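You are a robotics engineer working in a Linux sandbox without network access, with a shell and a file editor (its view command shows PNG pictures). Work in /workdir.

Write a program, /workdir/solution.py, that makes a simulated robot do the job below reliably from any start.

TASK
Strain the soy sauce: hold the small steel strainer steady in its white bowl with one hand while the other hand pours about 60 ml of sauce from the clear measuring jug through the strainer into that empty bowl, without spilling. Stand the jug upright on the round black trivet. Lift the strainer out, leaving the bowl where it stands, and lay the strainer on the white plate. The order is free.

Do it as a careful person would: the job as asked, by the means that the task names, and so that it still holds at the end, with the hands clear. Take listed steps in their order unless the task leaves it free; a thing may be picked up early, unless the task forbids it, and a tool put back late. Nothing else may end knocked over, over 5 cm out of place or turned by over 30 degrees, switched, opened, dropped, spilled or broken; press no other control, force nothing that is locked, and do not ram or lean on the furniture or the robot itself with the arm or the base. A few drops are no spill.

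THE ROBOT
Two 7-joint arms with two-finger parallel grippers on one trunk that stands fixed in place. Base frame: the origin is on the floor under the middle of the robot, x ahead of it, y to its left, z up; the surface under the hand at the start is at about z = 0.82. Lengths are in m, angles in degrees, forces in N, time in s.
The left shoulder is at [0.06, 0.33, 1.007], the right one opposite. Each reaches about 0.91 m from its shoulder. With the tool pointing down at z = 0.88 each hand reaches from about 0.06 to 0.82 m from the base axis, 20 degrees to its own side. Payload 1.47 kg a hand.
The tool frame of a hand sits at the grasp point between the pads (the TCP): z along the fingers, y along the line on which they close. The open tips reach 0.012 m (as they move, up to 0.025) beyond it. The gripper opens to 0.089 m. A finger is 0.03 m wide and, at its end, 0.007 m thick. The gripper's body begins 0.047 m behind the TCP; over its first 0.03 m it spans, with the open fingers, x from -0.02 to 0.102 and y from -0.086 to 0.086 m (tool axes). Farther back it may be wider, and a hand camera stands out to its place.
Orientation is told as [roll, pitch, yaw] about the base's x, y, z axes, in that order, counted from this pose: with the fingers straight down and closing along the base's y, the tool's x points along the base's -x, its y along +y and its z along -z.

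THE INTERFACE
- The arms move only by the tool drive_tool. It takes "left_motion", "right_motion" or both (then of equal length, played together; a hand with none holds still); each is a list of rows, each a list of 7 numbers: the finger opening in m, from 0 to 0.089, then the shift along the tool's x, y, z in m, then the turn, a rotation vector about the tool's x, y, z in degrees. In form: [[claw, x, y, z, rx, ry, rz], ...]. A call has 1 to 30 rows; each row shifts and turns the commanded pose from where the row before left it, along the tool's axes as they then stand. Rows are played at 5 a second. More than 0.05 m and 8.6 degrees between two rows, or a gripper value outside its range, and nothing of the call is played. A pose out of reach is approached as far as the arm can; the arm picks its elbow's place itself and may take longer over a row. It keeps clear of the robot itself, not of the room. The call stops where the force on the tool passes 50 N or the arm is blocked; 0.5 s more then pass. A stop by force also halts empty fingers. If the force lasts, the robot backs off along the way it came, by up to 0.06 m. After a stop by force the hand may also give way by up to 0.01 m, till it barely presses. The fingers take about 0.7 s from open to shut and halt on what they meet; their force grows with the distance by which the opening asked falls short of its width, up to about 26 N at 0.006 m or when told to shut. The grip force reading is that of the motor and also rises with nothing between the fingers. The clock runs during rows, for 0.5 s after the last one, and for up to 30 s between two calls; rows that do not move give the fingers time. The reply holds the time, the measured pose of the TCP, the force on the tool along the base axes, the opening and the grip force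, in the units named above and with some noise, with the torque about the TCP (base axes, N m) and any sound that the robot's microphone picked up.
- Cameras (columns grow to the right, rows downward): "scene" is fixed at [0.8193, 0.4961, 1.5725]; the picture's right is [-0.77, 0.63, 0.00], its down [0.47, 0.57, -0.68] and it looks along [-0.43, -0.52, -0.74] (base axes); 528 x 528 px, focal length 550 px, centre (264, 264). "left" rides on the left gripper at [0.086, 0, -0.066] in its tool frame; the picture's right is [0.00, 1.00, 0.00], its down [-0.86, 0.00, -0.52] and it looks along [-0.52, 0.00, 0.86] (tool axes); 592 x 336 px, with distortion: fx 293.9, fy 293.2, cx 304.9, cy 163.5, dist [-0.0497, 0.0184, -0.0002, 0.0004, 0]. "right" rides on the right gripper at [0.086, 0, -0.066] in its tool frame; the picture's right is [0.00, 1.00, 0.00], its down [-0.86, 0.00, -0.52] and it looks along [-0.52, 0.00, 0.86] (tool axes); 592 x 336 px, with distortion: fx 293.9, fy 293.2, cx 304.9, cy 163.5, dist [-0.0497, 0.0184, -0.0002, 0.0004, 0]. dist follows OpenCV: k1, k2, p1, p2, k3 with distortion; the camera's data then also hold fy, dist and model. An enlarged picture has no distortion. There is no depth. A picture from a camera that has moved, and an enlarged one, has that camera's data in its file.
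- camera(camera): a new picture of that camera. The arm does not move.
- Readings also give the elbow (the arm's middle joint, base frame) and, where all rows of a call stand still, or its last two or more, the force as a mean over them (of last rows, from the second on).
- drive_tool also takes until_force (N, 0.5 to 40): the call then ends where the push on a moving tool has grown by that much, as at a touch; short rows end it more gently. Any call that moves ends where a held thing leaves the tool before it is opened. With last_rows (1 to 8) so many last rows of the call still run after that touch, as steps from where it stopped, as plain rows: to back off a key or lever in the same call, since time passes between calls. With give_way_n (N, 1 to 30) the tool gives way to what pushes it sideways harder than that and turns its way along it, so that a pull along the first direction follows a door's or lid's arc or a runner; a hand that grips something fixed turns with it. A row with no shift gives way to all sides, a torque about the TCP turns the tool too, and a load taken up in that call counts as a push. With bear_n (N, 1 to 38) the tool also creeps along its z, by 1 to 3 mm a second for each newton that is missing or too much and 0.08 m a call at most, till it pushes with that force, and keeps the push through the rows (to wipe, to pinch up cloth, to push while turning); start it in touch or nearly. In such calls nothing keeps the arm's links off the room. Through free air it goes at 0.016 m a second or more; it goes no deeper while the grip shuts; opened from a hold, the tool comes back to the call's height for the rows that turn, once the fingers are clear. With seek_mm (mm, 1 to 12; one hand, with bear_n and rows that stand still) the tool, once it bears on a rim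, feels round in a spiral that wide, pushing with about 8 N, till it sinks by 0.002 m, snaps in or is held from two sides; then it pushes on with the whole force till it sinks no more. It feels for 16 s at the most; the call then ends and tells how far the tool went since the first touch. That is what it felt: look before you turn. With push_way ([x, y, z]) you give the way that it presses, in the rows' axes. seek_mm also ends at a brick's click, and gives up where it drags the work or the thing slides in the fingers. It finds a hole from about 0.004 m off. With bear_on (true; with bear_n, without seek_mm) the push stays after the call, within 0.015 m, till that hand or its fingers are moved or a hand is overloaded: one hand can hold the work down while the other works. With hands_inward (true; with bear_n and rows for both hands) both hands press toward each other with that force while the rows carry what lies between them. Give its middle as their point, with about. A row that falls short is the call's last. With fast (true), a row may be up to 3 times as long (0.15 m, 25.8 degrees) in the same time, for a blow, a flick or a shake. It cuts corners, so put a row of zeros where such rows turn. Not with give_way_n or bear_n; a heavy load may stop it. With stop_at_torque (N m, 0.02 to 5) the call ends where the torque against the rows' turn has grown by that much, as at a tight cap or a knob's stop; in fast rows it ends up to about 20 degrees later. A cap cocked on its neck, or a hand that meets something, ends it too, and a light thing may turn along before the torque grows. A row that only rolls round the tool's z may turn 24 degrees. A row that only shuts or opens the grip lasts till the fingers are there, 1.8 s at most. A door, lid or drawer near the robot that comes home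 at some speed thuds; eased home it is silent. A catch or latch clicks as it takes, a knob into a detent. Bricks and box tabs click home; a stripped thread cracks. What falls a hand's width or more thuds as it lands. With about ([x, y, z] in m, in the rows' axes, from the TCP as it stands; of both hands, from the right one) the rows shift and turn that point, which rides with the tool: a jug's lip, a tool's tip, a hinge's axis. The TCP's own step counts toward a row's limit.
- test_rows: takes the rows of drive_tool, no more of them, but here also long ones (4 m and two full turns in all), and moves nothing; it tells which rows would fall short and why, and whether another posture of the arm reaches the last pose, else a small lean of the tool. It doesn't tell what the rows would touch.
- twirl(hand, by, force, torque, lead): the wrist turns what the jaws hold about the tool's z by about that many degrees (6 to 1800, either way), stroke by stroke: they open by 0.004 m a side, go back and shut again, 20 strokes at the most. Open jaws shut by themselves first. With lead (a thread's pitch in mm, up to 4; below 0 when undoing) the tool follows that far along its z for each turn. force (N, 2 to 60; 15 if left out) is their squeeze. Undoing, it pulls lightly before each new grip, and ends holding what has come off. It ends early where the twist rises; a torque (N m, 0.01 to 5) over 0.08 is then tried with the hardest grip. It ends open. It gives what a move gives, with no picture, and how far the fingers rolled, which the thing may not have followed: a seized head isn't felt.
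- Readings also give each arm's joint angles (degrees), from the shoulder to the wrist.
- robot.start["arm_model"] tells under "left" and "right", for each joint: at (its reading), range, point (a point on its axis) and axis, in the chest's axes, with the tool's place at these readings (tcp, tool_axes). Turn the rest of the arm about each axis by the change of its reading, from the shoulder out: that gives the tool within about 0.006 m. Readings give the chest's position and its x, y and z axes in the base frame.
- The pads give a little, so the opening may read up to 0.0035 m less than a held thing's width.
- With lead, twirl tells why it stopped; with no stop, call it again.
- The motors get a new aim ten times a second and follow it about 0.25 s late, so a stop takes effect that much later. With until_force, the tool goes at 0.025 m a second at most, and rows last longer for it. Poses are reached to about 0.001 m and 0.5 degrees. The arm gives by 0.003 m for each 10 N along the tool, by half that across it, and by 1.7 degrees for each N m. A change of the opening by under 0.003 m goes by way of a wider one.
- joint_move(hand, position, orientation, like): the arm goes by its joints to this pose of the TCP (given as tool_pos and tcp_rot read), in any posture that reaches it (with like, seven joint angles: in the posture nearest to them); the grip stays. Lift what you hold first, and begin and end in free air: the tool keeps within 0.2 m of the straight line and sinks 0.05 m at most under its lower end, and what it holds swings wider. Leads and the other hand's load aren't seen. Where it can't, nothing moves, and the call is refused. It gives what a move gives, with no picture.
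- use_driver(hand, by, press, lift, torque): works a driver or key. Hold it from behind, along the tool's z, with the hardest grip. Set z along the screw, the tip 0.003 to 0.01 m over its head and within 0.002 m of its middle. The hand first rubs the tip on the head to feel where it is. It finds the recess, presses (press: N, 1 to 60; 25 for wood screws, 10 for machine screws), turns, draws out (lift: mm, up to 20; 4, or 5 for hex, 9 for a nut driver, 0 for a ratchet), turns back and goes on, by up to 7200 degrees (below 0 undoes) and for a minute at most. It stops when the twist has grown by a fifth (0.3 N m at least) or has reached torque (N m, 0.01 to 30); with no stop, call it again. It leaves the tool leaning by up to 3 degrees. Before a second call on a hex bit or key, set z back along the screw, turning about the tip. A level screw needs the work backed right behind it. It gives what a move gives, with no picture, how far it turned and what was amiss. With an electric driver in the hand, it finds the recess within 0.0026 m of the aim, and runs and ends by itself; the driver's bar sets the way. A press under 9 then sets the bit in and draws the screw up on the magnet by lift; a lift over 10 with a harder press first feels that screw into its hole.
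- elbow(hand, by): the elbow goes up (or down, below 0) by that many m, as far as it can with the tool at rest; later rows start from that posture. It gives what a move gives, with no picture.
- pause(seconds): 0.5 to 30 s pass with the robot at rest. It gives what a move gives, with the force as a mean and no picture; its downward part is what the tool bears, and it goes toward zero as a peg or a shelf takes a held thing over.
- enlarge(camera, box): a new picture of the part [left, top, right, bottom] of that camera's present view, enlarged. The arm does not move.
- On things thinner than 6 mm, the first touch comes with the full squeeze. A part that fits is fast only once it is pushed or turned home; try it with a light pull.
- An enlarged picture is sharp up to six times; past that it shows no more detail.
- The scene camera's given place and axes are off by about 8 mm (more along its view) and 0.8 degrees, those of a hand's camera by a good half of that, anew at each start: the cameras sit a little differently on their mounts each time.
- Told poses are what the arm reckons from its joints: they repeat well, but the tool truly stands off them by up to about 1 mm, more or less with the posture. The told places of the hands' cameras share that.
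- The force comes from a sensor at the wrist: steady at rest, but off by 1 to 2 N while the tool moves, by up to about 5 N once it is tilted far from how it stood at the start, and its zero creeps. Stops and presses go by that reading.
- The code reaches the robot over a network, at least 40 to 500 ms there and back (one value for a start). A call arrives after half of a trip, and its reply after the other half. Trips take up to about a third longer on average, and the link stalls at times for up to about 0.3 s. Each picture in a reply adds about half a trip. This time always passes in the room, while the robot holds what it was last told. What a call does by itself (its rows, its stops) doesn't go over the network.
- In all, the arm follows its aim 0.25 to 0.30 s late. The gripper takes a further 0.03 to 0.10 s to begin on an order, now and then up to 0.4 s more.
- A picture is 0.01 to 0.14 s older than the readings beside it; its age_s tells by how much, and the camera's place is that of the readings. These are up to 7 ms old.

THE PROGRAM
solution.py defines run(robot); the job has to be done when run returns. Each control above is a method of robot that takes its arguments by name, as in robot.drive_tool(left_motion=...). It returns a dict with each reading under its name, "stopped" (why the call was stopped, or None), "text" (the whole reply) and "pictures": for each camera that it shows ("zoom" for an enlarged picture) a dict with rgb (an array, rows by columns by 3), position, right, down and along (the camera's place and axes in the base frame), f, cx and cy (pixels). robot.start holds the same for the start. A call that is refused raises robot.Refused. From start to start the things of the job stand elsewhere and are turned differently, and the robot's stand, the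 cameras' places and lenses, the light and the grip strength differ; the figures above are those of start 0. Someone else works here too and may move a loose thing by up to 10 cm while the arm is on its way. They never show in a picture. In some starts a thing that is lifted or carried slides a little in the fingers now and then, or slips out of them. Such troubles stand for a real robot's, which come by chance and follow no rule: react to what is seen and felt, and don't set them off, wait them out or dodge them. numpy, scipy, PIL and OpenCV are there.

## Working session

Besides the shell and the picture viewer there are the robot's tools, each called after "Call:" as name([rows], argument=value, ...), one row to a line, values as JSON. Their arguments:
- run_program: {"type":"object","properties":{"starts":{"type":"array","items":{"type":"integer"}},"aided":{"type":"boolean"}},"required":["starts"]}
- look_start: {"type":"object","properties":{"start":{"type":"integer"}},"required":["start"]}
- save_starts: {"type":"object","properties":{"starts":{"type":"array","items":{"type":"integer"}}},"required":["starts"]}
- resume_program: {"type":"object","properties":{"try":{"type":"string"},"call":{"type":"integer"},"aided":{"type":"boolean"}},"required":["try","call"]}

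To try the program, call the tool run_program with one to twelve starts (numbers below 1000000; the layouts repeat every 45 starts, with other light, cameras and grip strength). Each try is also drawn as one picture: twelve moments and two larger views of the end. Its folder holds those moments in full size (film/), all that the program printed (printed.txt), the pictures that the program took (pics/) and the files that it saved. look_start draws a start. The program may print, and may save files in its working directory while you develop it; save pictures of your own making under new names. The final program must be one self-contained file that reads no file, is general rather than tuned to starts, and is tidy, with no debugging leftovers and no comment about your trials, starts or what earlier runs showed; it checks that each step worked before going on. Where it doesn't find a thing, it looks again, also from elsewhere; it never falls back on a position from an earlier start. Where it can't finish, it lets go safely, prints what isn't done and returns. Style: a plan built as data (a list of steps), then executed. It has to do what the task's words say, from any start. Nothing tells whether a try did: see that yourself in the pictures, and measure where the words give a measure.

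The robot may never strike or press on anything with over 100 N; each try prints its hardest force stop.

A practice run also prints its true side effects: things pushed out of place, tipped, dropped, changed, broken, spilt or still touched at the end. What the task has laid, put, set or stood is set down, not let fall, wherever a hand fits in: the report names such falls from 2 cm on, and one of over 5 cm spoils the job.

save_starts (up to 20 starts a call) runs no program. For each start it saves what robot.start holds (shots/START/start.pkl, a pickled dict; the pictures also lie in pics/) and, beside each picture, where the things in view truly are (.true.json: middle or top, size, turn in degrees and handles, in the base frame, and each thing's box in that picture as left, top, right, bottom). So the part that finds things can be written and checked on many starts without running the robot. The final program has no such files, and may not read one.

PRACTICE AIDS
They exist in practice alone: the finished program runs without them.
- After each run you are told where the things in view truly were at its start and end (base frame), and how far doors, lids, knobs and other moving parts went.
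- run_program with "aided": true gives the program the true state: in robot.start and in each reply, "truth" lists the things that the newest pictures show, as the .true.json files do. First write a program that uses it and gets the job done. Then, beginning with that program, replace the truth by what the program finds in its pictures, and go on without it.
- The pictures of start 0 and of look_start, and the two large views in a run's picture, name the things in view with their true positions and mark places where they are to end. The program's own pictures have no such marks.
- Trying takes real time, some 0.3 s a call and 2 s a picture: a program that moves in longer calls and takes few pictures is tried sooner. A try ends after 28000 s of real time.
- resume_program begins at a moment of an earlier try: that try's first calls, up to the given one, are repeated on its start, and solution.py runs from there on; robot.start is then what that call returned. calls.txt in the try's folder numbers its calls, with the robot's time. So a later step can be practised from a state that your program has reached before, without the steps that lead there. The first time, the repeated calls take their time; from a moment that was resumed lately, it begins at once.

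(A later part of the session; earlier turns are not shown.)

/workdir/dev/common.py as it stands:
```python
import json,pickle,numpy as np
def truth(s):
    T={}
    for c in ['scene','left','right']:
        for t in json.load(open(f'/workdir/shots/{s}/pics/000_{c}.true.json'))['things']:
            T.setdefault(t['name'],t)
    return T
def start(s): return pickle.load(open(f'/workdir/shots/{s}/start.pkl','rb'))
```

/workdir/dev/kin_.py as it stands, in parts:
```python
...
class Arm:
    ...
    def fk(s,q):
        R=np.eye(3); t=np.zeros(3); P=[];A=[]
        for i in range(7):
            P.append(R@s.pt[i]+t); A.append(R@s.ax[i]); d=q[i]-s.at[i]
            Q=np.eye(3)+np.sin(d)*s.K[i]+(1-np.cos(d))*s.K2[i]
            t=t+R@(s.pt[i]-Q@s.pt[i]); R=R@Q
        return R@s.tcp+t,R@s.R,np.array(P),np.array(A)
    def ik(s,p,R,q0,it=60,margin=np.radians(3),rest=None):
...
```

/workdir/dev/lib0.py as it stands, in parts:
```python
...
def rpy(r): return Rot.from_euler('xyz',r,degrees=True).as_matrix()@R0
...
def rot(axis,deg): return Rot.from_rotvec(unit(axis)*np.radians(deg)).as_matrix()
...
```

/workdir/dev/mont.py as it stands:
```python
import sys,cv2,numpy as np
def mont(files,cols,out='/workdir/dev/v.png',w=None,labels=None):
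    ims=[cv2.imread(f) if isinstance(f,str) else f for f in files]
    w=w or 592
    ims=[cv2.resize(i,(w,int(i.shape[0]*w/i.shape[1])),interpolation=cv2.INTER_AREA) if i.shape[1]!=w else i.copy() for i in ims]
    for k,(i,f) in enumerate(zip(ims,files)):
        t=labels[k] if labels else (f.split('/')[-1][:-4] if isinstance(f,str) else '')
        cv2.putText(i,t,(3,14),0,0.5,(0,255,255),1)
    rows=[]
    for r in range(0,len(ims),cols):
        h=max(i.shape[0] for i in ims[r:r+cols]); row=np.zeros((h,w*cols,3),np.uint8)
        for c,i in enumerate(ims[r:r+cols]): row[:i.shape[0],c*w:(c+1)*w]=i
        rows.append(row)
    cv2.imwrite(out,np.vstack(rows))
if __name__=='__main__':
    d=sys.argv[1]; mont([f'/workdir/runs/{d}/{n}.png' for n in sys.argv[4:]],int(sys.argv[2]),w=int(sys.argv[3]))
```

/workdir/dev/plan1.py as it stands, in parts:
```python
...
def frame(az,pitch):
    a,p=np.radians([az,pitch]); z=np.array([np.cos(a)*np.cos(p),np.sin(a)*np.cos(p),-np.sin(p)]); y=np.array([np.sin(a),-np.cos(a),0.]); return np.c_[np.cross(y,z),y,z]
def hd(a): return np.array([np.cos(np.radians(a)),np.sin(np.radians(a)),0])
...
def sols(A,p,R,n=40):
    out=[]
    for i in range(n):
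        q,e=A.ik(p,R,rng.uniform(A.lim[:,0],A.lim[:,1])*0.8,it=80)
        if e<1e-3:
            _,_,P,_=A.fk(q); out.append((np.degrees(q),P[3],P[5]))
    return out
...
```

View /workdir/dev/v.png

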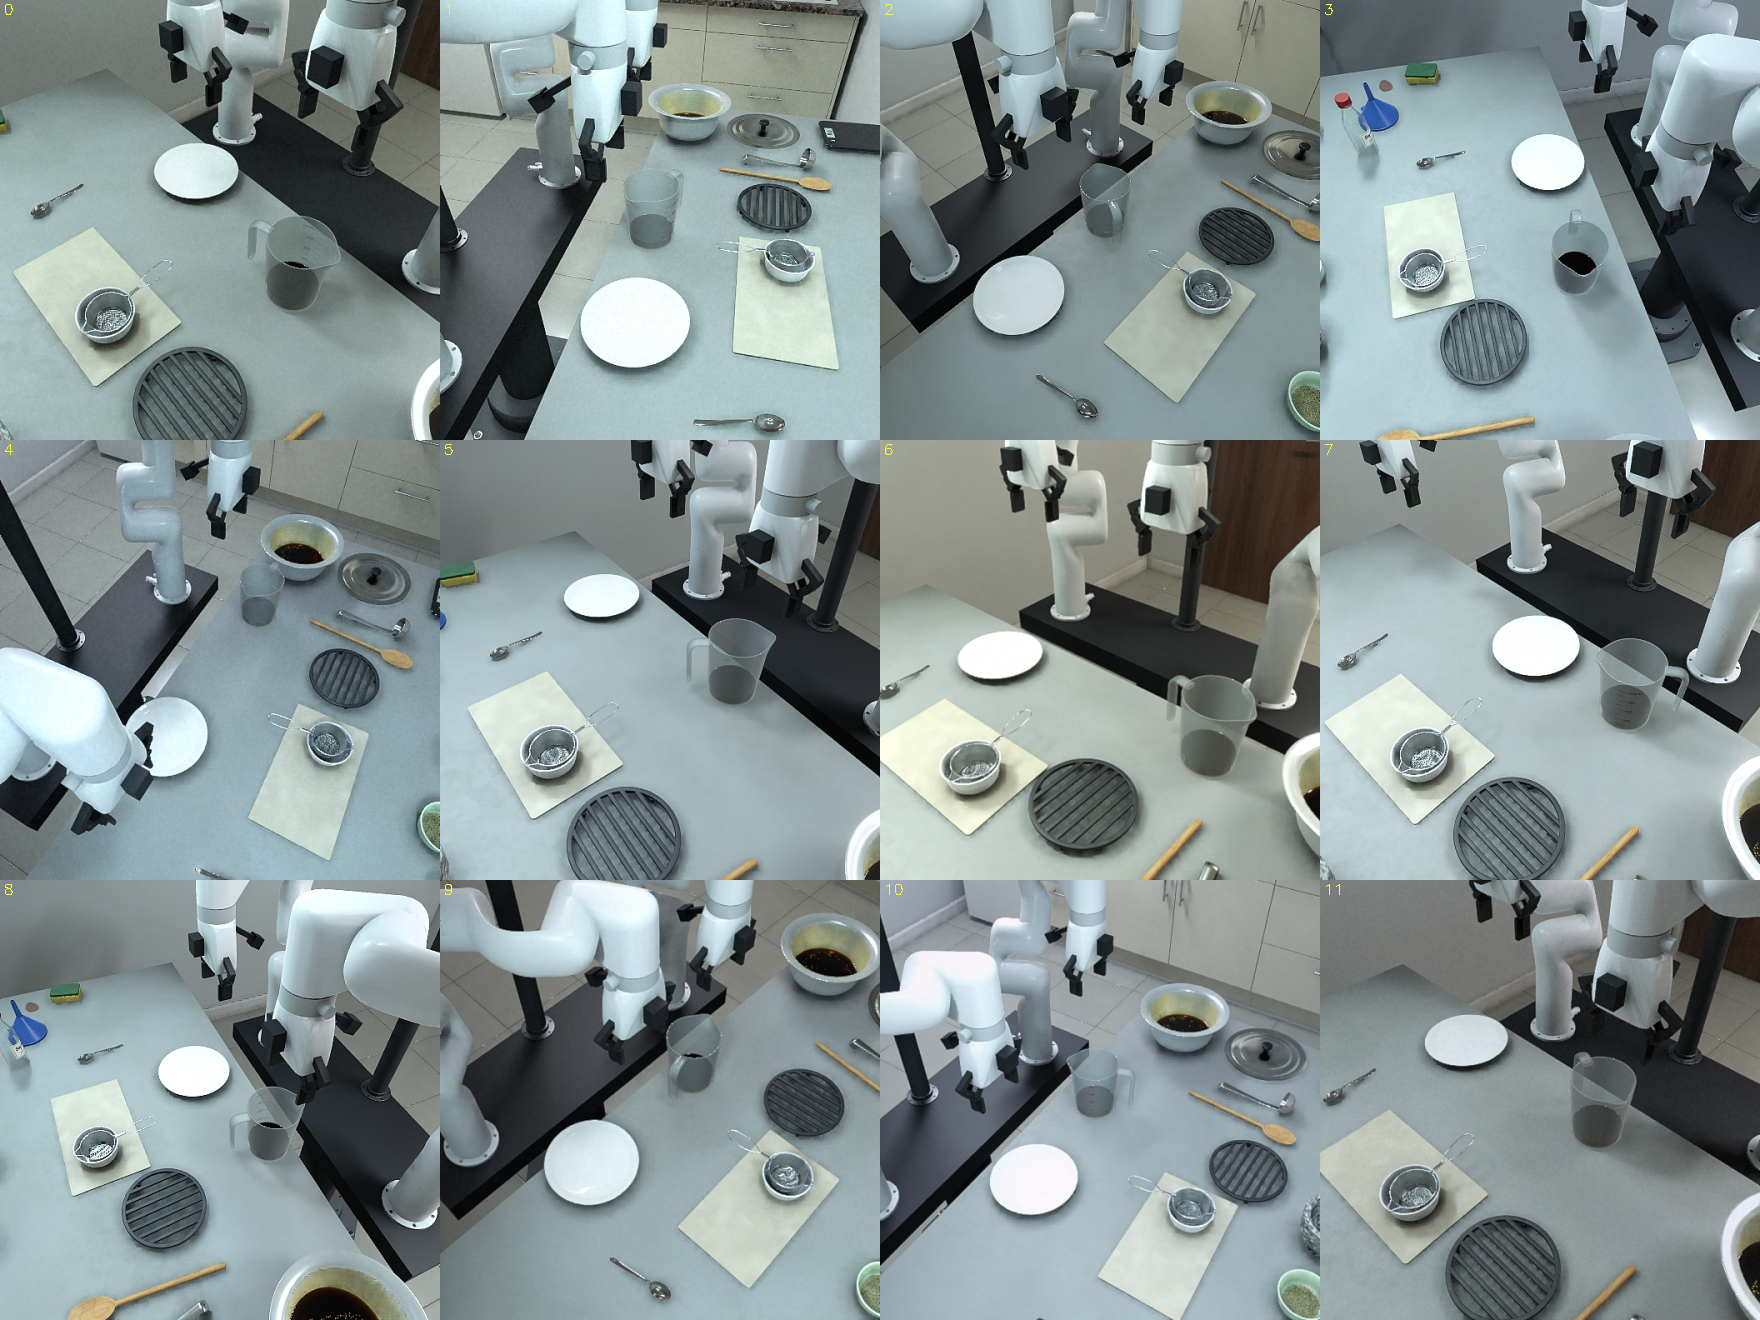

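```bash
cd /workdir/dev; python3 -c "
from mont import *
R='/workdir/runs/'
mont([R+'004_start0/jug_top.png',R+'004_start0/str_top.png',R+'005_start7/r_top.png',R+'006_start5/c_pre.png',R+'007_start0/preB.png',R+'007_start0/Blift.png',R+'007_start0/preS.png',R+'007_start0/Sgrip.png',R+'007_start0/p60w.png',R+'007_start0/p60l.png',R+'007_start0/p71.png',R+'007_start0/pend.png'],3)
"
```

```text
(no output)
```

View /workdir/dev/v.png

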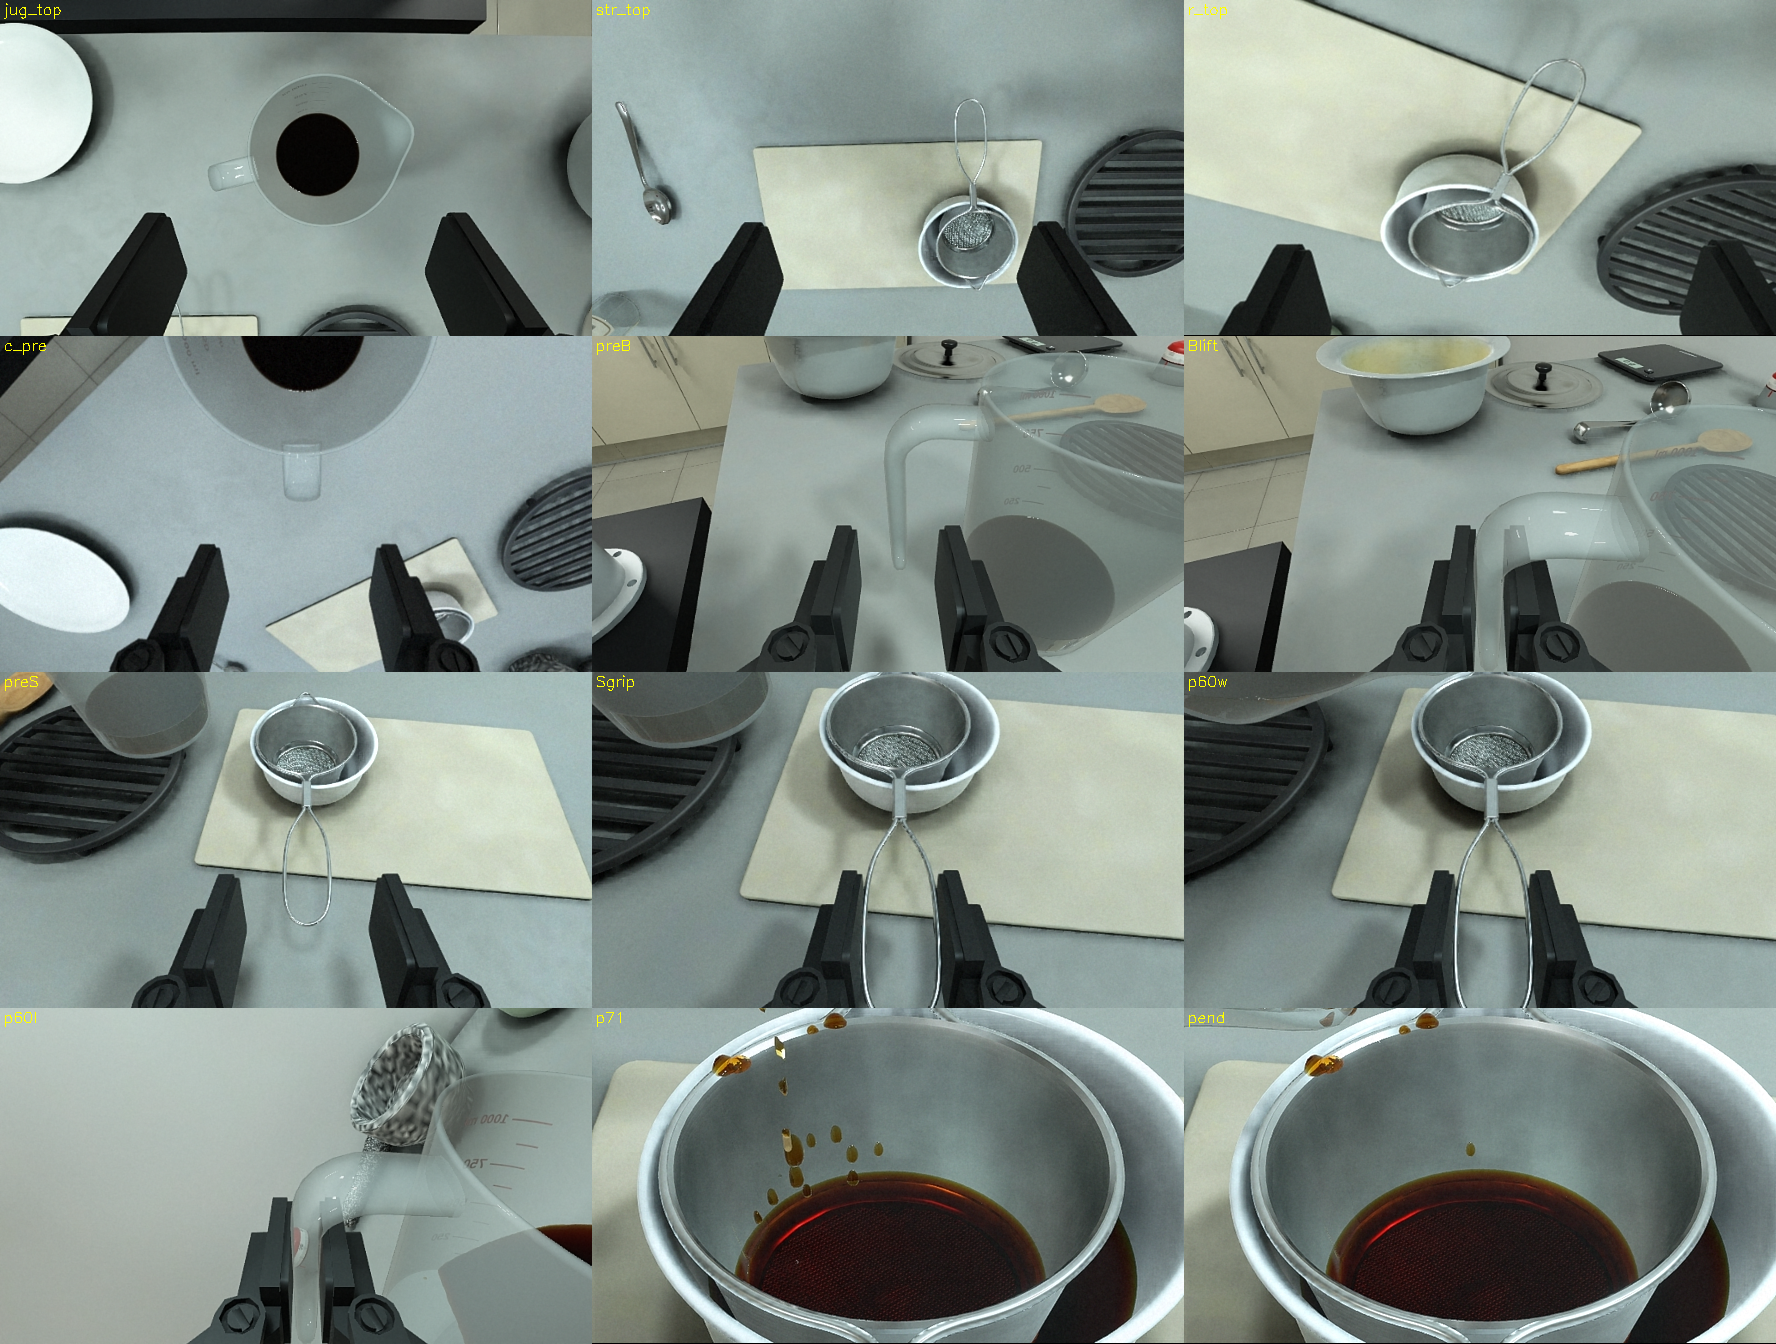

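```bash
cd /workdir/dev; cat plan1.py; python3 -c "
from common import *
from lib0 import *
np.set_printoptions(precision=3,suppress=True,linewidth=200)
s=start(0); m=s['arm_model']['left']
for k,v in m.items(): print(k,np.array(v))
print(np.array(s['arm_model']['right']['range']))
A=[]
for i in range(60):
    s=start(i); row=[]
    for h in('left','right'):
        p=np.array(s[h+'_tool_pos']);R=rpy(s[h+'_tcp_rot']);pic=s['pictures'][h]
        row+=[*p,*s[h+'_tcp_rot'],*(R.T@(pic['position']-p)),*(R.T@pic['along']),pic['f'],pic['cx'],pic['cy'],s[h+'_joint angles'][6]]
    row+=list(s['chest position'])+[s['chest axes'][0][1]]
    A.append(row)
A=np.array(A); print(A.min(0)); print(A.max(0)); print(s['pictures']['left'].keys()); print(s.keys())
"
```

```text
from kin import *; from common import *; from lib0 import rot,unit
np.set_printoptions(precision=3,suppress=True,linewidth=160)
def frame(az,pitch):
    a,p=np.radians([az,pitch]); z=np.array([np.cos(a)*np.cos(p),np.sin(a)*np.cos(p),-np.sin(p)]); y=np.array([np.sin(a),-np.cos(a),0.]); return np.c_[np.cross(y,z),y,z]
def hd(a): return np.array([np.cos(np.radians(a)),np.sin(np.radians(a)),0])
st=start(0); L=Arm(st,'left'); Rr=Arm(st,'right')
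rng=np.random.default_rng(0)
def sols(A,p,R,n=40):
    out=[]
    for i in range(n):
        q,e=A.ik(p,R,rng.uniform(A.lim[:,0],A.lim[:,1])*0.8,it=80)
        if e<1e-3:
            _,_,P,_=A.fk(q); out.append((np.degrees(q),P[3],P[5]))
    return out
if __name__=='__main__':
  for name,A,p,R in [('B70',L,np.array([0.44,0.17,0.915])+0.094*hd(160)-0.012*frame(70,12)[:,2],frame(70,12)),
     ('B45',L,np.array([0.47,0.17,0.915])+0.094*hd(135)-0.012*frame(45,12)[:,2],frame(45,12)),
     ('place',L,np.array([0.70,0.22,0.935])+0.094*hd(110),frame(20,12)),
     ('str',Rr,np.array([0.58,0.02,0.885]),frame(7,30))]:
    print(name)
    S=[s for s in sols(A,p,R,120) if s[1][2]>1.12 and s[0][5]>0]
    for q,e,w in sorted(S,key=lambda s:s[1][1])[::2]: print('  ',np.round(q),e,w)
at [  62.37  -28.47  -22.79  104.68  -10.87  101.69 -140.14]
range [[-175.  175.]
 [-116.  118.]
 [-175.  175.]
 [  -3.  181.]
 [-175.  175.]
 [ -95.  178.]
 [-175.  175.]]
point [[ 0.06   0.33   0.   ]
 [ 0.06   0.33   0.   ]
 [-0.005  0.454  0.258]
 [ 0.033  0.425  0.281]
 [ 0.288  0.232  0.424]
 [ 0.288  0.232  0.424]
 [ 0.346  0.183  0.328]]
axis [[ 0.     0.    -1.   ]
 [ 0.886  0.464  0.   ]
 [ 0.221 -0.422 -0.879]
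 [ 0.659  0.729 -0.185]
 [-0.752  0.628 -0.202]
 [ 0.641  0.767  0.   ]
 [ 0.    -0.     1.   ]]
slides [False False False False False False False]
tcp [0.346 0.183 0.178]
tool_axes [[-1.  0.  0.]
 [ 0.  1.  0.]
 [-0.  0. -1.]]
[[-175.  175.]
 [-116.  118.]
 [-175.  175.]
 [  -3.  181.]
 [-175.  175.]
 [ -95.  178.]
 [-175.  175.]]
[   0.312    0.08     1.096   -0.4     -0.2     -0.4      0.086   -0.001   -0.067   -0.518   -0.003    0.855  293.9    304.9    163.5   -158.       0.327   -0.33     1.095   -0.3     -0.2     -0.1
    0.084   -0.001   -0.066   -0.519   -0.002    0.855  293.9    304.9    163.5   -164.6     -0.      -0.       1.007   -0.   ]
[   0.418    0.301    1.204    0.2      0.2      0.1      0.089    0.001   -0.064   -0.516    0.003    0.857  293.9    304.9    163.5   -132.8      0.457   -0.069    1.2      0.1      0.1      0.1
    0.087    0.001   -0.063   -0.516    0.003    0.857  293.9    304.9    163.5    154.7      0.       0.       1.007    0.   ]
dict_keys(['position', 'right', 'down', 'along', 'f', 'cx', 'cy', 'fy', 'dist', 'model', 'age_s', 'rgb'])
dict_keys(['stopped', 'text', 't', 'left_tool_pos', 'left_tcp_rot', 'left_ft_force', 'left_moment', 'left_opening', 'left_grip_force', 'left_joint angles', 'left_elbow', 'right_tool_pos', 'right_tcp_rot', 'right_ft_force', 'right_moment', 'right_opening', 'right_grip_force', 'right_joint angles', 'right_elbow', 'chest position', 'chest axes', 'pictures', 'arm_model'])
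```

```bash
cd /workdir/dev; python3 -c "
from common import *
import numpy as np
for i in range(45):
    T=truth(i); g=lambda n:np.round(T[n].get('centre',T[n].get('top'))[:2],2) if n in T else None
    print(i,'bowl',g('small bowl'),'triv',g('trivet'),'plate',g('side plate'),'jug',g('measuring jug'),T['measuring jug']['yaw'])
names={}
for i in range(45):
    for n,t in truth(i).items(): names.setdefault(n,t)
for n,t in names.items(): print(n,t.get('size'),t.get('foot_top_z'))
"
```

```text
0 bowl [0.69 0.04] triv [0.66 0.24] plate [ 0.32 -0.18] jug [0.38 0.18] -76.0
1 bowl [0.71 0.  ] triv [0.68 0.21] plate [ 0.43 -0.2 ] jug [0.41 0.06] 61.0
2 bowl [0.65 0.  ] triv [0.61 0.2 ] plate [ 0.35 -0.27] jug [0.36 0.01] -31.0
3 bowl [0.79 0.04] triv [0.68 0.22] plate [ 0.43 -0.22] jug [0.45 0.1 ] -102.0
4 bowl [0.7 0. ] triv [0.68 0.21] plate [ 0.36 -0.15] jug [0.38 0.32] 86.0
5 bowl [0.74 0.04] triv [0.71 0.25] plate [ 0.4  -0.35] jug [0.35 0.08] -34.0
6 bowl [0.72 0.06] triv [0.64 0.24] plate [ 0.45 -0.19] jug [0.41 0.33] -100.0
7 bowl [0.74 0.1 ] triv [0.71 0.31] plate [0.38 0.04] jug [0.37 0.3 ] 122.0
8 bowl [ 0.71 -0.04] triv [0.61 0.15] plate [ 0.4  -0.21] jug [0.34 0.08] -6.0
9 bowl [0.66 0.06] triv [0.57 0.24] plate [ 0.34 -0.2 ] jug [0.34 0.11] -74.0
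10 bowl [ 0.74 -0.01] triv [0.8  0.17] plate [ 0.39 -0.12] jug [0.39 0.17] 19.0
11 bowl [ 0.69 -0.08] triv [0.66 0.12] plate [ 0.34 -0.36] jug [0.32 0.03] -114.0
12 bowl [0.69 0.02] triv [0.66 0.23] plate [ 0.36 -0.35] jug [0.4  0.06] -137.0
13 bowl [0.64 0.  ] triv [0.61 0.21] plate [ 0.33 -0.4 ] jug [ 0.33 -0.03] -85.0
14 bowl [0.74 0.  ] triv [0.68 0.19] plate [ 0.38 -0.22] jug [0.4  0.14] 5.0
15 bowl [0.64 0.06] triv [0.67 0.24] plate [ 0.32 -0.26] jug [0.33 0.01] 121.0
16 bowl [0.7  0.06] triv [0.67 0.26] plate [ 0.39 -0.2 ] jug [0.39 0.31] 116.0
17 bowl [0.79 0.04] triv [0.76 0.25] plate [ 0.48 -0.36] jug [0.41 0.15] -49.0
18 bowl [0.76 0.06] triv [0.69 0.25] plate [ 0.47 -0.27] jug [0.44 0.07] -84.0
19 bowl [ 0.69 -0.  ] triv [0.64 0.18] plate [ 0.33 -0.26] jug [0.32 0.07] 6.0
20 bowl [0.7  0.06] triv [0.67 0.26] plate [ 0.36 -0.2 ] jug [0.4  0.07] 112.0
21 bowl [0.74 0.06] triv [0.71 0.27] plate [ 0.44 -0.28] jug [0.45 0.21] -6.0
22 bowl [0.79 0.02] triv [0.76 0.23] plate [ 0.48 -0.06] jug [0.43 0.19] 31.0
23 bowl [0.73 0.  ] triv [0.7  0.21] plate [ 0.44 -0.4 ] jug [0.45 0.07] -27.0
24 bowl [0.7 0. ] triv [0.72 0.2 ] plate [ 0.43 -0.3 ] jug [0.42 0.21] 75.0
25 bowl [0.62 0.  ] triv [0.63 0.2 ] plate [ 0.34 -0.27] jug [0.32 0.15] 115.0
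26 bowl [ 0.69 -0.08] triv [0.66 0.13] plate [ 0.33 -0.42] jug [0.4 0. ] -67.0
27 bowl [0.79 0.09] triv [0.76 0.3 ] plate [ 0.39 -0.19] jug [0.38 0.19] 101.0
28 bowl [ 0.69 -0.02] triv [0.66 0.18] plate [ 0.36 -0.36] jug [ 0.36 -0.08] -35.0
29 bowl [0.74 0.03] triv [0.76 0.22] plate [ 0.43 -0.26] jug [0.5  0.22] -30.0
30 bowl [ 0.69 -0.09] triv [0.66 0.11] plate [ 0.34 -0.31] jug [0.38 0.17] 16.0
31 bowl [ 0.79 -0.03] triv [0.76 0.18] plate [ 0.41 -0.18] jug [0.52 0.06] -24.0
32 bowl [ 0.66 -0.04] triv [0.64 0.16] plate [ 0.37 -0.16] jug [0.35 0.25] 28.0
33 bowl [0.69 0.  ] triv [0.66 0.21] plate [ 0.34 -0.25] jug [0.37 0.07] 15.0
34 bowl [0.66 0.06] triv [0.63 0.26] plate [ 0.39 -0.23] jug [0.36 0.18] 34.0
35 bowl [0.79 0.11] triv [0.76 0.31] plate [ 0.5  -0.25] jug [0.48 0.12] 12.0
36 bowl [0.62 0.  ] triv [0.59 0.21] plate [ 0.33 -0.23] jug [0.38 0.2 ] 166.0
37 bowl [0.74 0.05] triv [0.71 0.25] plate [ 0.43 -0.04] jug [0.4  0.31] 34.0
38 bowl [0.74 0.05] triv [0.71 0.26] plate [ 0.41 -0.25] jug [0.42 0.25] -26.0
39 bowl [0.74 0.06] triv [0.74 0.25] plate [ 0.4  -0.16] jug [0.43 0.28] -32.0
40 bowl [0.68 0.06] triv [0.66 0.26] plate [ 0.37 -0.13] jug [0.41 0.25] 159.0
41 bowl [ 0.79 -0.04] triv [0.76 0.16] plate [ 0.43 -0.25] jug [0.42 0.06] 68.0
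42 bowl [0.69 0.1 ] triv [0.67 0.29] plate [ 0.34 -0.26] jug [0.39 0.1 ] 172.0
43 bowl [0.76 0.06] triv [0.73 0.26] plate [0.38 0.  ] jug [0.41 0.31] -64.0
44 bowl [0.74 0.02] triv [0.71 0.22] plate [ 0.43 -0.22] jug [0.46 0.32] -102.0
steel strainer [0.203, 0.081, 0.046] [0.828, 0.874]
measuring jug [0.173, 0.12, 0.145] [0.82, 0.965]
small bowl [0.102, 0.102, 0.042] [0.824, 0.866]
trivet [0.122, 0.122] None
side plate [0.2, 0.197, 0.02] [0.82, 0.84]
chopping board [0.31, 0.183, 0.004] [0.82, 0.824]
aluminium pot [0.249, 0.249, 0.113] [0.82, 0.933]
wooden spoon [0.299, 0.048, 0.016] [0.82, 0.836]
teaspoon [0.14, 0.029, 0.014] [0.82, 0.834]
right table drawer None None
left table drawer None None
sauce ladle [0.201, 0.056, 0.059] [0.82, 0.879]
```

```bash
cd /workdir/dev; cat > plan2.py <<'EOF'
from plan1 import *
Z=np.array([0,0,1.])
def side(ax,yaw,z=0.104,pitch=12):
    R=frame(yaw-90,pitch); return np.array([ax[0],ax[1],0.82+z])+0.0935*hd(yaw)-0.012*R[:,2],R
if __name__=='__main__':
  for ax,yaw in [((0.45,0.17),160),((0.45,0.17),140),((0.40,0.14),160),((0.36,0.14),165),((0.36,0.14),150),((0.52,0.2),140),((0.52,0.2),160),((0.59,0.21),110),((0.59,0.21),140),((0.57,0.24),140),((0.76,0.31),110)]:
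    p,R=side(ax,yaw); S=sols(L,p,R,70)
    print(ax,yaw)
    for sg in(1,-1):
        s=[x for x in S if x[0][5]*sg>0 and abs(x[0][2])<90]
        for q,e,w in sorted(s,key=lambda s:-s[1][2])[:2]: print('   ',np.round(q),e,w)
EOF
time python3 plan2.py
```

```text
(0.45, 0.17) 160
    [ 64.  15.  -3. 129. -49. 102. 153.] [0.118 0.218 1.277] [ 0.248 -0.011  1.044]
    [ 67.  15.  -6. 129. -48. 101. 152.] [0.115 0.216 1.277] [ 0.247 -0.011  1.044]
    [ 64.  43.  -7. 111. 133. -92. -22.] [0.169 0.117 1.184] [ 0.298 -0.059  0.909]
    [ 67.  44. -10. 111. 134. -90. -24.] [0.162 0.112 1.183] [ 0.299 -0.06   0.91 ]
(0.45, 0.17) 140
    [100.   0. -38. 149. -65.  90. 152.] [0.084 0.282 1.3  ] [0.197 0.07  1.043]
    [ 57.   0.   5. 149. -65.  90. 152.] [0.086 0.282 1.3  ] [0.197 0.07  1.043]
    [ 51.  34.  12. 135. 112. -89.  -8.] [0.18  0.162 1.222] [0.214 0.017 0.904]
    [ 50.  34.  14. 135. 112. -89.  -8.] [0.183 0.164 1.222] [0.214 0.018 0.904]
(0.4, 0.14) 160
    [ 37.  19.  34. 126. -46. 113. 162.] [0.153 0.224 1.269] [ 0.209 -0.044  1.049]
    [108.  20. -41. 129. -36.  99. 148.] [0.05  0.187 1.268] [ 0.193 -0.04   1.041]
    [ 78.  45. -14. 110. 142. -92. -24.] [0.124 0.096 1.18 ] [ 0.25 -0.09  0.91]
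    [ 88.  48. -28. 109. 148. -88. -32.] [0.092 0.083 1.169] [ 0.259 -0.092  0.914]
(0.36, 0.14) 165
    [ 83.  18. -11. 125. -33. 108. 157.] [0.087 0.195 1.271] [ 0.18  -0.059  1.046]
    [ 49.  19.  25. 124. -37. 114. 165.] [0.136 0.209 1.268] [ 0.189 -0.06   1.05 ]
    [ 91.  48. -27. 108. 154. -92. -30.] [0.081 0.081 1.168] [ 0.238 -0.103  0.913]
    [ 91.  48. -28. 108. 155. -92. -30.] [0.079 0.08  1.168] [ 0.238 -0.103  0.914]
(0.36, 0.14) 150
    [ 81.   8.  -4. 139. -42. 102. 157.] [0.078 0.241 1.29 ] [ 0.134 -0.005  1.046]
    [ 91.   8. -13. 139. -42. 102. 157.] [0.071 0.24  1.29 ] [ 0.134 -0.005  1.046]
    [ 74.  37.   2. 125. 136. -91. -11.] [0.12  0.119 1.208] [ 0.158 -0.053  0.905]
    [ 95.  40. -22. 123. 144. -84. -23.] [0.06  0.103 1.2  ] [ 0.171 -0.06   0.909]
(0.52, 0.2) 140
    [ 35.   3.  13. 147. -77.  84. 150.] [0.106 0.283 1.297] [0.265 0.101 1.042]
    [ 67.   3. -19. 147. -76.  83. 149.] [0.101 0.278 1.297] [0.265 0.102 1.042]
    [ 47.  35.   4. 132. 103. -83. -13.] [0.2   0.174 1.219] [0.289 0.043 0.905]
    [ 37.  35.  15. 132.  99. -89. -12.] [0.221 0.192 1.216] [0.288 0.044 0.905]
(0.52, 0.2) 160
    [ 42.  17.   9. 127. -59.  99. 150.] [0.155 0.232 1.272] [0.315 0.02  1.042]
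    [ 66.  17. -16. 127. -55.  94. 147.] [0.129 0.212 1.271] [0.311 0.021 1.04 ]
    [ 52.  46.  -4. 106. 123. -91. -26.] [0.213 0.138 1.175] [ 0.372 -0.031  0.911]
    [ 54.  46.  -5. 106. 124. -90. -26.] [0.21  0.135 1.175] [ 0.372 -0.031  0.911]
(0.59, 0.21) 110
    [  19.   -3.   -1.  153. -133.   55.  158.] [0.096 0.319 1.302] [0.324 0.244 1.046]
    [ -70.  -39.   88.  147. -136.   28. -172.] [0.047 0.141 1.236] [0.339 0.206 1.051]
    [ 14.  29.  14. 149.  47. -81.  -7.] [0.238 0.274 1.239] [0.309 0.197 0.904]
    [ 12.  29.  15. 148.  47. -81.  -8.] [0.24  0.277 1.239] [0.309 0.196 0.904]
(0.59, 0.21) 140
    [ 54.  10. -16. 138. -83.  77. 147.] [0.13  0.259 1.287] [0.332 0.113 1.04 ]
    [ 67.  11. -30. 138. -82.  74. 146.] [0.122 0.249 1.287] [0.332 0.113 1.04 ]
    [ 29.  40.  14. 121.  91. -87. -20.] [0.252 0.207 1.199] [0.366 0.048 0.908]
    [ 61.  41. -20. 120. 105. -69. -24.] [0.187 0.137 1.195] [0.37  0.046 0.91 ]
(0.57, 0.24) 140
    [ 24.   4.  13. 145. -87.  79. 149.] [0.122 0.29  1.295] [0.314 0.142 1.041]
    [ 134.  -70.  -88.  148. -125.  139.  134.] [0.288 0.491 1.11 ] [0.301 0.15  1.029]
    [ 51.  36. -10. 130.  98. -74. -16.] [0.201 0.17  1.215] [0.342 0.081 0.906]
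    [ 29.  36.  12. 130.  91. -85. -15.] [0.24  0.216 1.214] [0.341 0.082 0.906]
(0.76, 0.31) 110
    [  -2.   21.    1.  119. -151.   41.  161.] [0.216 0.335 1.26 ] [0.496 0.34  1.048]
    [  22.   24.  -25.  117. -152.   37.  171.] [0.218 0.289 1.256] [0.501 0.328 1.051]
    [ -2.  40.   8. 119.  29. -61. -15.] [0.29  0.329 1.196] [0.482 0.288 0.906]
    [-17.  44.  27. 117.  28. -66. -27.] [0.294 0.377 1.185] [0.489 0.274 0.912]
real	0m7.785s
user	0m7.903s
sys	0m0.048s
```

```bash
cd /workdir/dev; cat > plan3.py <<'EOF'
from plan2 import *
SH=np.array([0.06,0.33])
def up(A,q,p,R,k=3):
    for _ in range(k):
        tp,tR,P,Ax=A.fk(q); J=np.r_[np.cross(Ax,tp-P).T,0.3*Ax.T]
        n=np.linalg.svd(J)[2][-1]; g=np.cross(Ax[:3],P[3]-P[:3])[:,2]@n[:3]
        q,e=A.ik(p,R,q+np.clip(g*2,-.1,.1)*n,margin=0)
    return q,e
def jug_tool(lip,yaw,th,z=0.104):
    p,R=side((0,0),0,z); p[2]-=0.82
    Jr=np.c_[hd(yaw),hd(yaw+90),Z]@rot([0,1,0],-th); return lip+Jr@(p-np.array([-0.073,0,0.145])),Jr@R
def yaw_up(ax): 
    d=np.array(ax[:2])-SH; return max(100,132+np.degrees(np.arctan2(d[1],d[0])))
def seg(a,b,c,d):
    u=np.linspace(0,1,12)[:,None]; return np.linalg.norm((a+(b-a)*u)[:,None]-(c+(d-c)*u)[None],axis=2).min()
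for bx,by in [(0.62,0),(0.62,0.1),(0.69,0.1),(0.69,-0.09),(0.69,0.04),(0.79,0.11),(0.79,-0.04),(0.79,0.2),(0.85,0.0)]:
    K=np.array([bx,by,0.872]); Rs=frame(7,22); Ps=K-0.118*hd(7)-0.01*Rs[:,2]
    qr,e=up(Rr,np.radians([48,21,-10,117,-115,28,138]),Ps,Rs,20); tr,_,Pr,_=Rr.fk(qr)
    print((bx,by),'right',np.round(np.degrees(qr)),round(e,4),Pr[5])
    for yp in (85,95):
      yh=yaw_up(K+[0,0.15,0]); q=np.radians([20,10,0,140,-130,50,158]); out=[]
      for th in (0,15,30,45,60,75):
        u=min(1,th/60); yaw=yh+(yp-yh)*u
        lip=K+(0.07+(0.012-0.07)*(1-(1-u)**2))*hd(yaw)+[0,0,0.135+(0.03-0.135)*u**1.6]
        p,R=jug_tool(lip,yaw,th); q,e=up(L,q,p,R,15); t,_,P,_=L.fk(q)
        d=min(seg(a,b,c,dd) for a,b in[(t,P[6]),(P[6],P[5]),(P[5],P[3])] for c,dd in[(tr,Pr[6]),(Pr[6],Pr[5]),(Pr[5],Pr[3])])
        if th in(0,30,60,75): out.append('%d:%s d%.2f%s'%(th,np.round(np.degrees(q[3:])).astype(int),d,'' if e<1e-3 else ' FAIL'))
      print('    ',round(yh),yp,' '.join(out))
for ax in [(0.57,0.24),(0.5,0.24),(0.61,0.15),(0.66,0.11),(0.8,0.17),(0.76,0.31),(0.76,0.41),(0.86,0.2),(0.57,0.34)]:
    p,R=side(ax,yaw_up(ax),0.122); q,e=up(L,np.radians([20,10,0,140,-130,50,158]),p,R,20); print(ax,round(yaw_up(ax)),np.round(np.degrees(q)),round(e,4),L.fk(q)[2][5])
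EOF
time python3 plan3.py
```

```text
(0.62, 0) right [  52.   11.   -5.  138. -125.   46.  154.] 0.0 [ 0.296 -0.074  1.031]
     114 85 0:[ 150 -106   62  144] d0.20 30:[ 140 -116   51  109] d0.22 60:[ 131 -131   49   86] d0.20 75:[ 128 -124   54   66] d0.19
     114 95 0:[ 150 -106   62  144] d0.20 30:[ 140 -108   58  106] d0.21 60:[ 132 -115   60   79] d0.18 75:[ 126 -111   65   60] d0.17
(0.62, 0.1) right [  57.   22.   -1.  123. -112.   49.  145.] 0.0 [0.295 0.016 1.026]
     124 85 0:[ 158 -101   65  143] d0.16 30:[ 148 -123   47  111] d0.21 60:[ 138 -147   42   96] d0.20 75:[ 136 -138   47   75] d0.19
     124 95 0:[ 158 -101   65  143] d0.16 30:[ 149 -113   54  107] d0.19 60:[ 141 -128   51   85] d0.18 75:[ 137 -121   57   66] d0.17
(0.69, 0.1) right [  49.   28.   -1.  113. -116.   43.  143.] 0.0002 [0.365 0.014 1.024]
     125 85 0:[ 146 -106   63  143] d0.15 30:[ 134 -125   45  112] d0.21 60:[ 123 -149   39   97] d0.20 75:[ 122 -141   43   76] d0.19
     125 95 0:[ 146 -106   63  143] d0.15 30:[ 136 -117   51  108] d0.19 60:[ 127 -131   48   86] d0.18 75:[ 124 -125   53   66] d0.17
(0.69, -0.09) right [  40.   11.  -10.  137. -146.   39.  163.] 0.0 [ 0.366 -0.152  1.036]
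     109 85 0:[ 129 -110   59  141] d0.22 30:[ 118 -114   51  104] d0.23 60:[ 108 -122   49   77] d0.20 75:[ 104 -118   54   59] d0.19
     109 95 0:[ 129 -110   59  141] d0.22 30:[ 118 -107   58  101] d0.22 60:[ 108 -109   61   72] d0.18 75:[ 100 -106   65   53] d0.17
(0.69, 0.04) right [  46.   22.   -3.  122. -125.   41.  149.] 0.0001 [ 0.366 -0.039  1.029]
     119 85 0:[ 142 -107   62  143] d0.17 30:[ 131 -121   47  110] d0.21 60:[ 120 -139   42   90] d0.20 75:[ 118 -133   47   70] d0.19
     119 95 0:[ 142 -107   62  143] d0.17 30:[ 132 -113   53  106] d0.20 60:[ 123 -123   52   81] d0.18 75:[ 118 -118   57   62] d0.17
(0.79, 0.11) right [  40.   40.    0.   93. -117.   35.  135.] 0.0001 [0.463 0.016 1.018]
     127 85 0:[ 128 -108   59  140] d0.15 30:[ 114 -125   40  110] d0.20 60:[ 100 -151   32   95] d0.20 75:[ 100 -143   36   75] d0.19
     127 95 0:[ 128 -108   59  140] d0.15 30:[ 116 -117   46  106] d0.19 60:[ 105 -132   41   83] d0.18 75:[ 102 -127   45   64] d0.17
(0.79, -0.04) right [  31.   27.   -3.  113. -142.   32.  155.] 0.0 [ 0.466 -0.112  1.032]
     115 85 0:[ 116 -109   57  137] d0.19 30:[ 103 -115   45  101] d0.22 60:[  91 -128   38   77] d0.20 75:[  87 -124   43   58] d0.19
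     115 95 0:[ 116 -109   57  137] d0.19 30:[ 104 -109   51   99] d0.21 60:[  93 -115   50   70] d0.18 75:[  86 -111   54   51] d0.17
(0.79, 0.2) right [  47.   51.    0.   75. -102.   37.  122.] 0.0001 [0.459 0.095 1.006]
     134 85 0:[ 132 -108   60  141] d0.12 30:[ 117 -132   37  115] d0.19 60:[ 101 -167   29  109] d0.20 75:[ 102 -158   32   87] d0.19
     134 95 0:[ 132 -108   60  141] d0.12 30:[ 119 -123   42  110] d0.18 60:[ 107 -146   35   93] d0.18 75:[ 106 -139   40   73] d0.17
(0.85, 0.0) right [  28.   38.    0.   95. -134.   27.  145.] 0.0001 [ 0.525 -0.084  1.026]
     119 85 0:[ 107 -108   56  134] d0.18 30:[  92 -115   40   99] d0.21 60:[  76 -131   31   75] d0.20 75:[  74 -126   35   56] d0.19
     119 95 0:[ 107 -108   56  134] d0.18 30:[  94 -109   47   96] d0.20 60:[  81 -117   43   68] d0.18 75:[  75 -113   47   49] d0.17
(0.57, 0.24) 122 [  23.   -9.    1.  156. -113.   62.  149.] 0.0 [0.297 0.225 1.06 ]
(0.5, 0.24) 120 [  27.  -23.    2.  169. -108.   63.  147.] 0.0 [0.225 0.235 1.058]
(0.61, 0.15) 114 [  26.    2.    4.  144. -115.   60.  149.] 0.0 [0.337 0.175 1.059]
(0.66, 0.11) 112 [  26.   11.    4.  132. -116.   58.  146.] 0.0 [0.387 0.147 1.057]
(0.8, 0.17) 120 [  18.   29.    1.  106. -113.   53.  138.] 0.0 [0.519 0.175 1.051]
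(0.76, 0.31) 130 [  12.   20.   -3.  119. -115.   55.  143.] 0.0 [0.487 0.26  1.055]
(0.76, 0.41) 139 [   5.   21.   -5.  118. -114.   54.  143.] 0.0001 [0.496 0.322 1.055]
(0.86, 0.2) 123 [  14.   38.    1.   92. -110.   50.  133.] 0.0001 [0.575 0.194 1.046]
(0.57, 0.34) 133 [  16.  -10.   -3.  157. -113.   62.  149.] 0.0 [0.304 0.273 1.059]
real	0m1.285s
user	0m1.447s
sys	0m0.028s
```

```bash
cd /workdir/dev; python3 -c "
from mont import *
from common import *
ims=[]
for s in (0,1,2,3):
    for h in('left','right'):
        im=start(s)['pictures'][h]['rgb'][:,:,::-1]; ims.append((255*(im/255.)**0.6).astype(np.uint8))
acc=np.mean([start(s)['pictures'][h]['rgb'].max(2)<45 for s in range(60) for h in('left','right')],0)
ims.append(np.dstack([(acc*255).astype(np.uint8)]*3))
mont(ims,3)
im=cv2.imread('/workdir/runs/004_start0/jug_top.png'); a=cv2.resize((255*(im[190:,0:296]/255.)**0.45).astype(np.uint8),None,fx=3,fy=3,interpolation=cv2.INTER_CUBIC)
im=cv2.imread('/workdir/runs/007_start0/preS.png'); b=cv2.resize((255*(im[190:,60:356]/255.)**0.45).astype(np.uint8),None,fx=3,fy=3,interpolation=cv2.INTER_CUBIC)
v=cv2.imread('v.png'); cv2.imwrite('v.png',np.vstack([v,np.hstack([a,b])]))
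for i in range(60):
    s=start(i)
    if s['right_joint angles'][6]>0 or abs(s['left_joint angles'][2])>40: print(i,s['right_joint angles'],s['right_tool_pos'],s['left_joint angles'])
"
```

```text
15 [58.0, -20.5, -19.3, 103.6, -6.7, 95.8, -140.8] [0.3675, -0.1351, 1.1631] [83.6, -30.9, -43.2, 97.2, -21.4, 105.3, -141.2]
20 [56.6, -17.6, -17.8, 99.5, -5.3, 97.3, -141.1] [0.3715, -0.1237, 1.1746] [85.7, -39.2, -46.6, 115.6, -27.3, 93.2, -135.3]
27 [60.4, -19.0, -20.9, 98.8, -6.8, 99.0, -140.5] [0.3683, -0.1332, 1.1832] [77.2, -39.4, -41.2, 116.0, -24.9, 95.2, -139.3]
40 [90.5, -54.7, -52.5, 111.9, -41.8, 104.2, -138.8] [0.4339, -0.33, 1.0955] [71.1, -34.1, -43.4, 113.9, -22.6, 92.2, -147.8]
52 [-68.3, -36.1, 48.2, 114.3, 26.0, 91.5, 154.7] [0.4335, -0.3297, 1.096] [45.4, -35.3, -13.8, 110.1, -8.2, 104.3, -148.0]
57 [70.1, -25.0, -27.7, 103.1, -11.5, 99.1, -137.1] [0.3605, -0.1534, 1.1751] [86.3, -36.1, -46.9, 112.6, -25.5, 93.6, -136.2]
```

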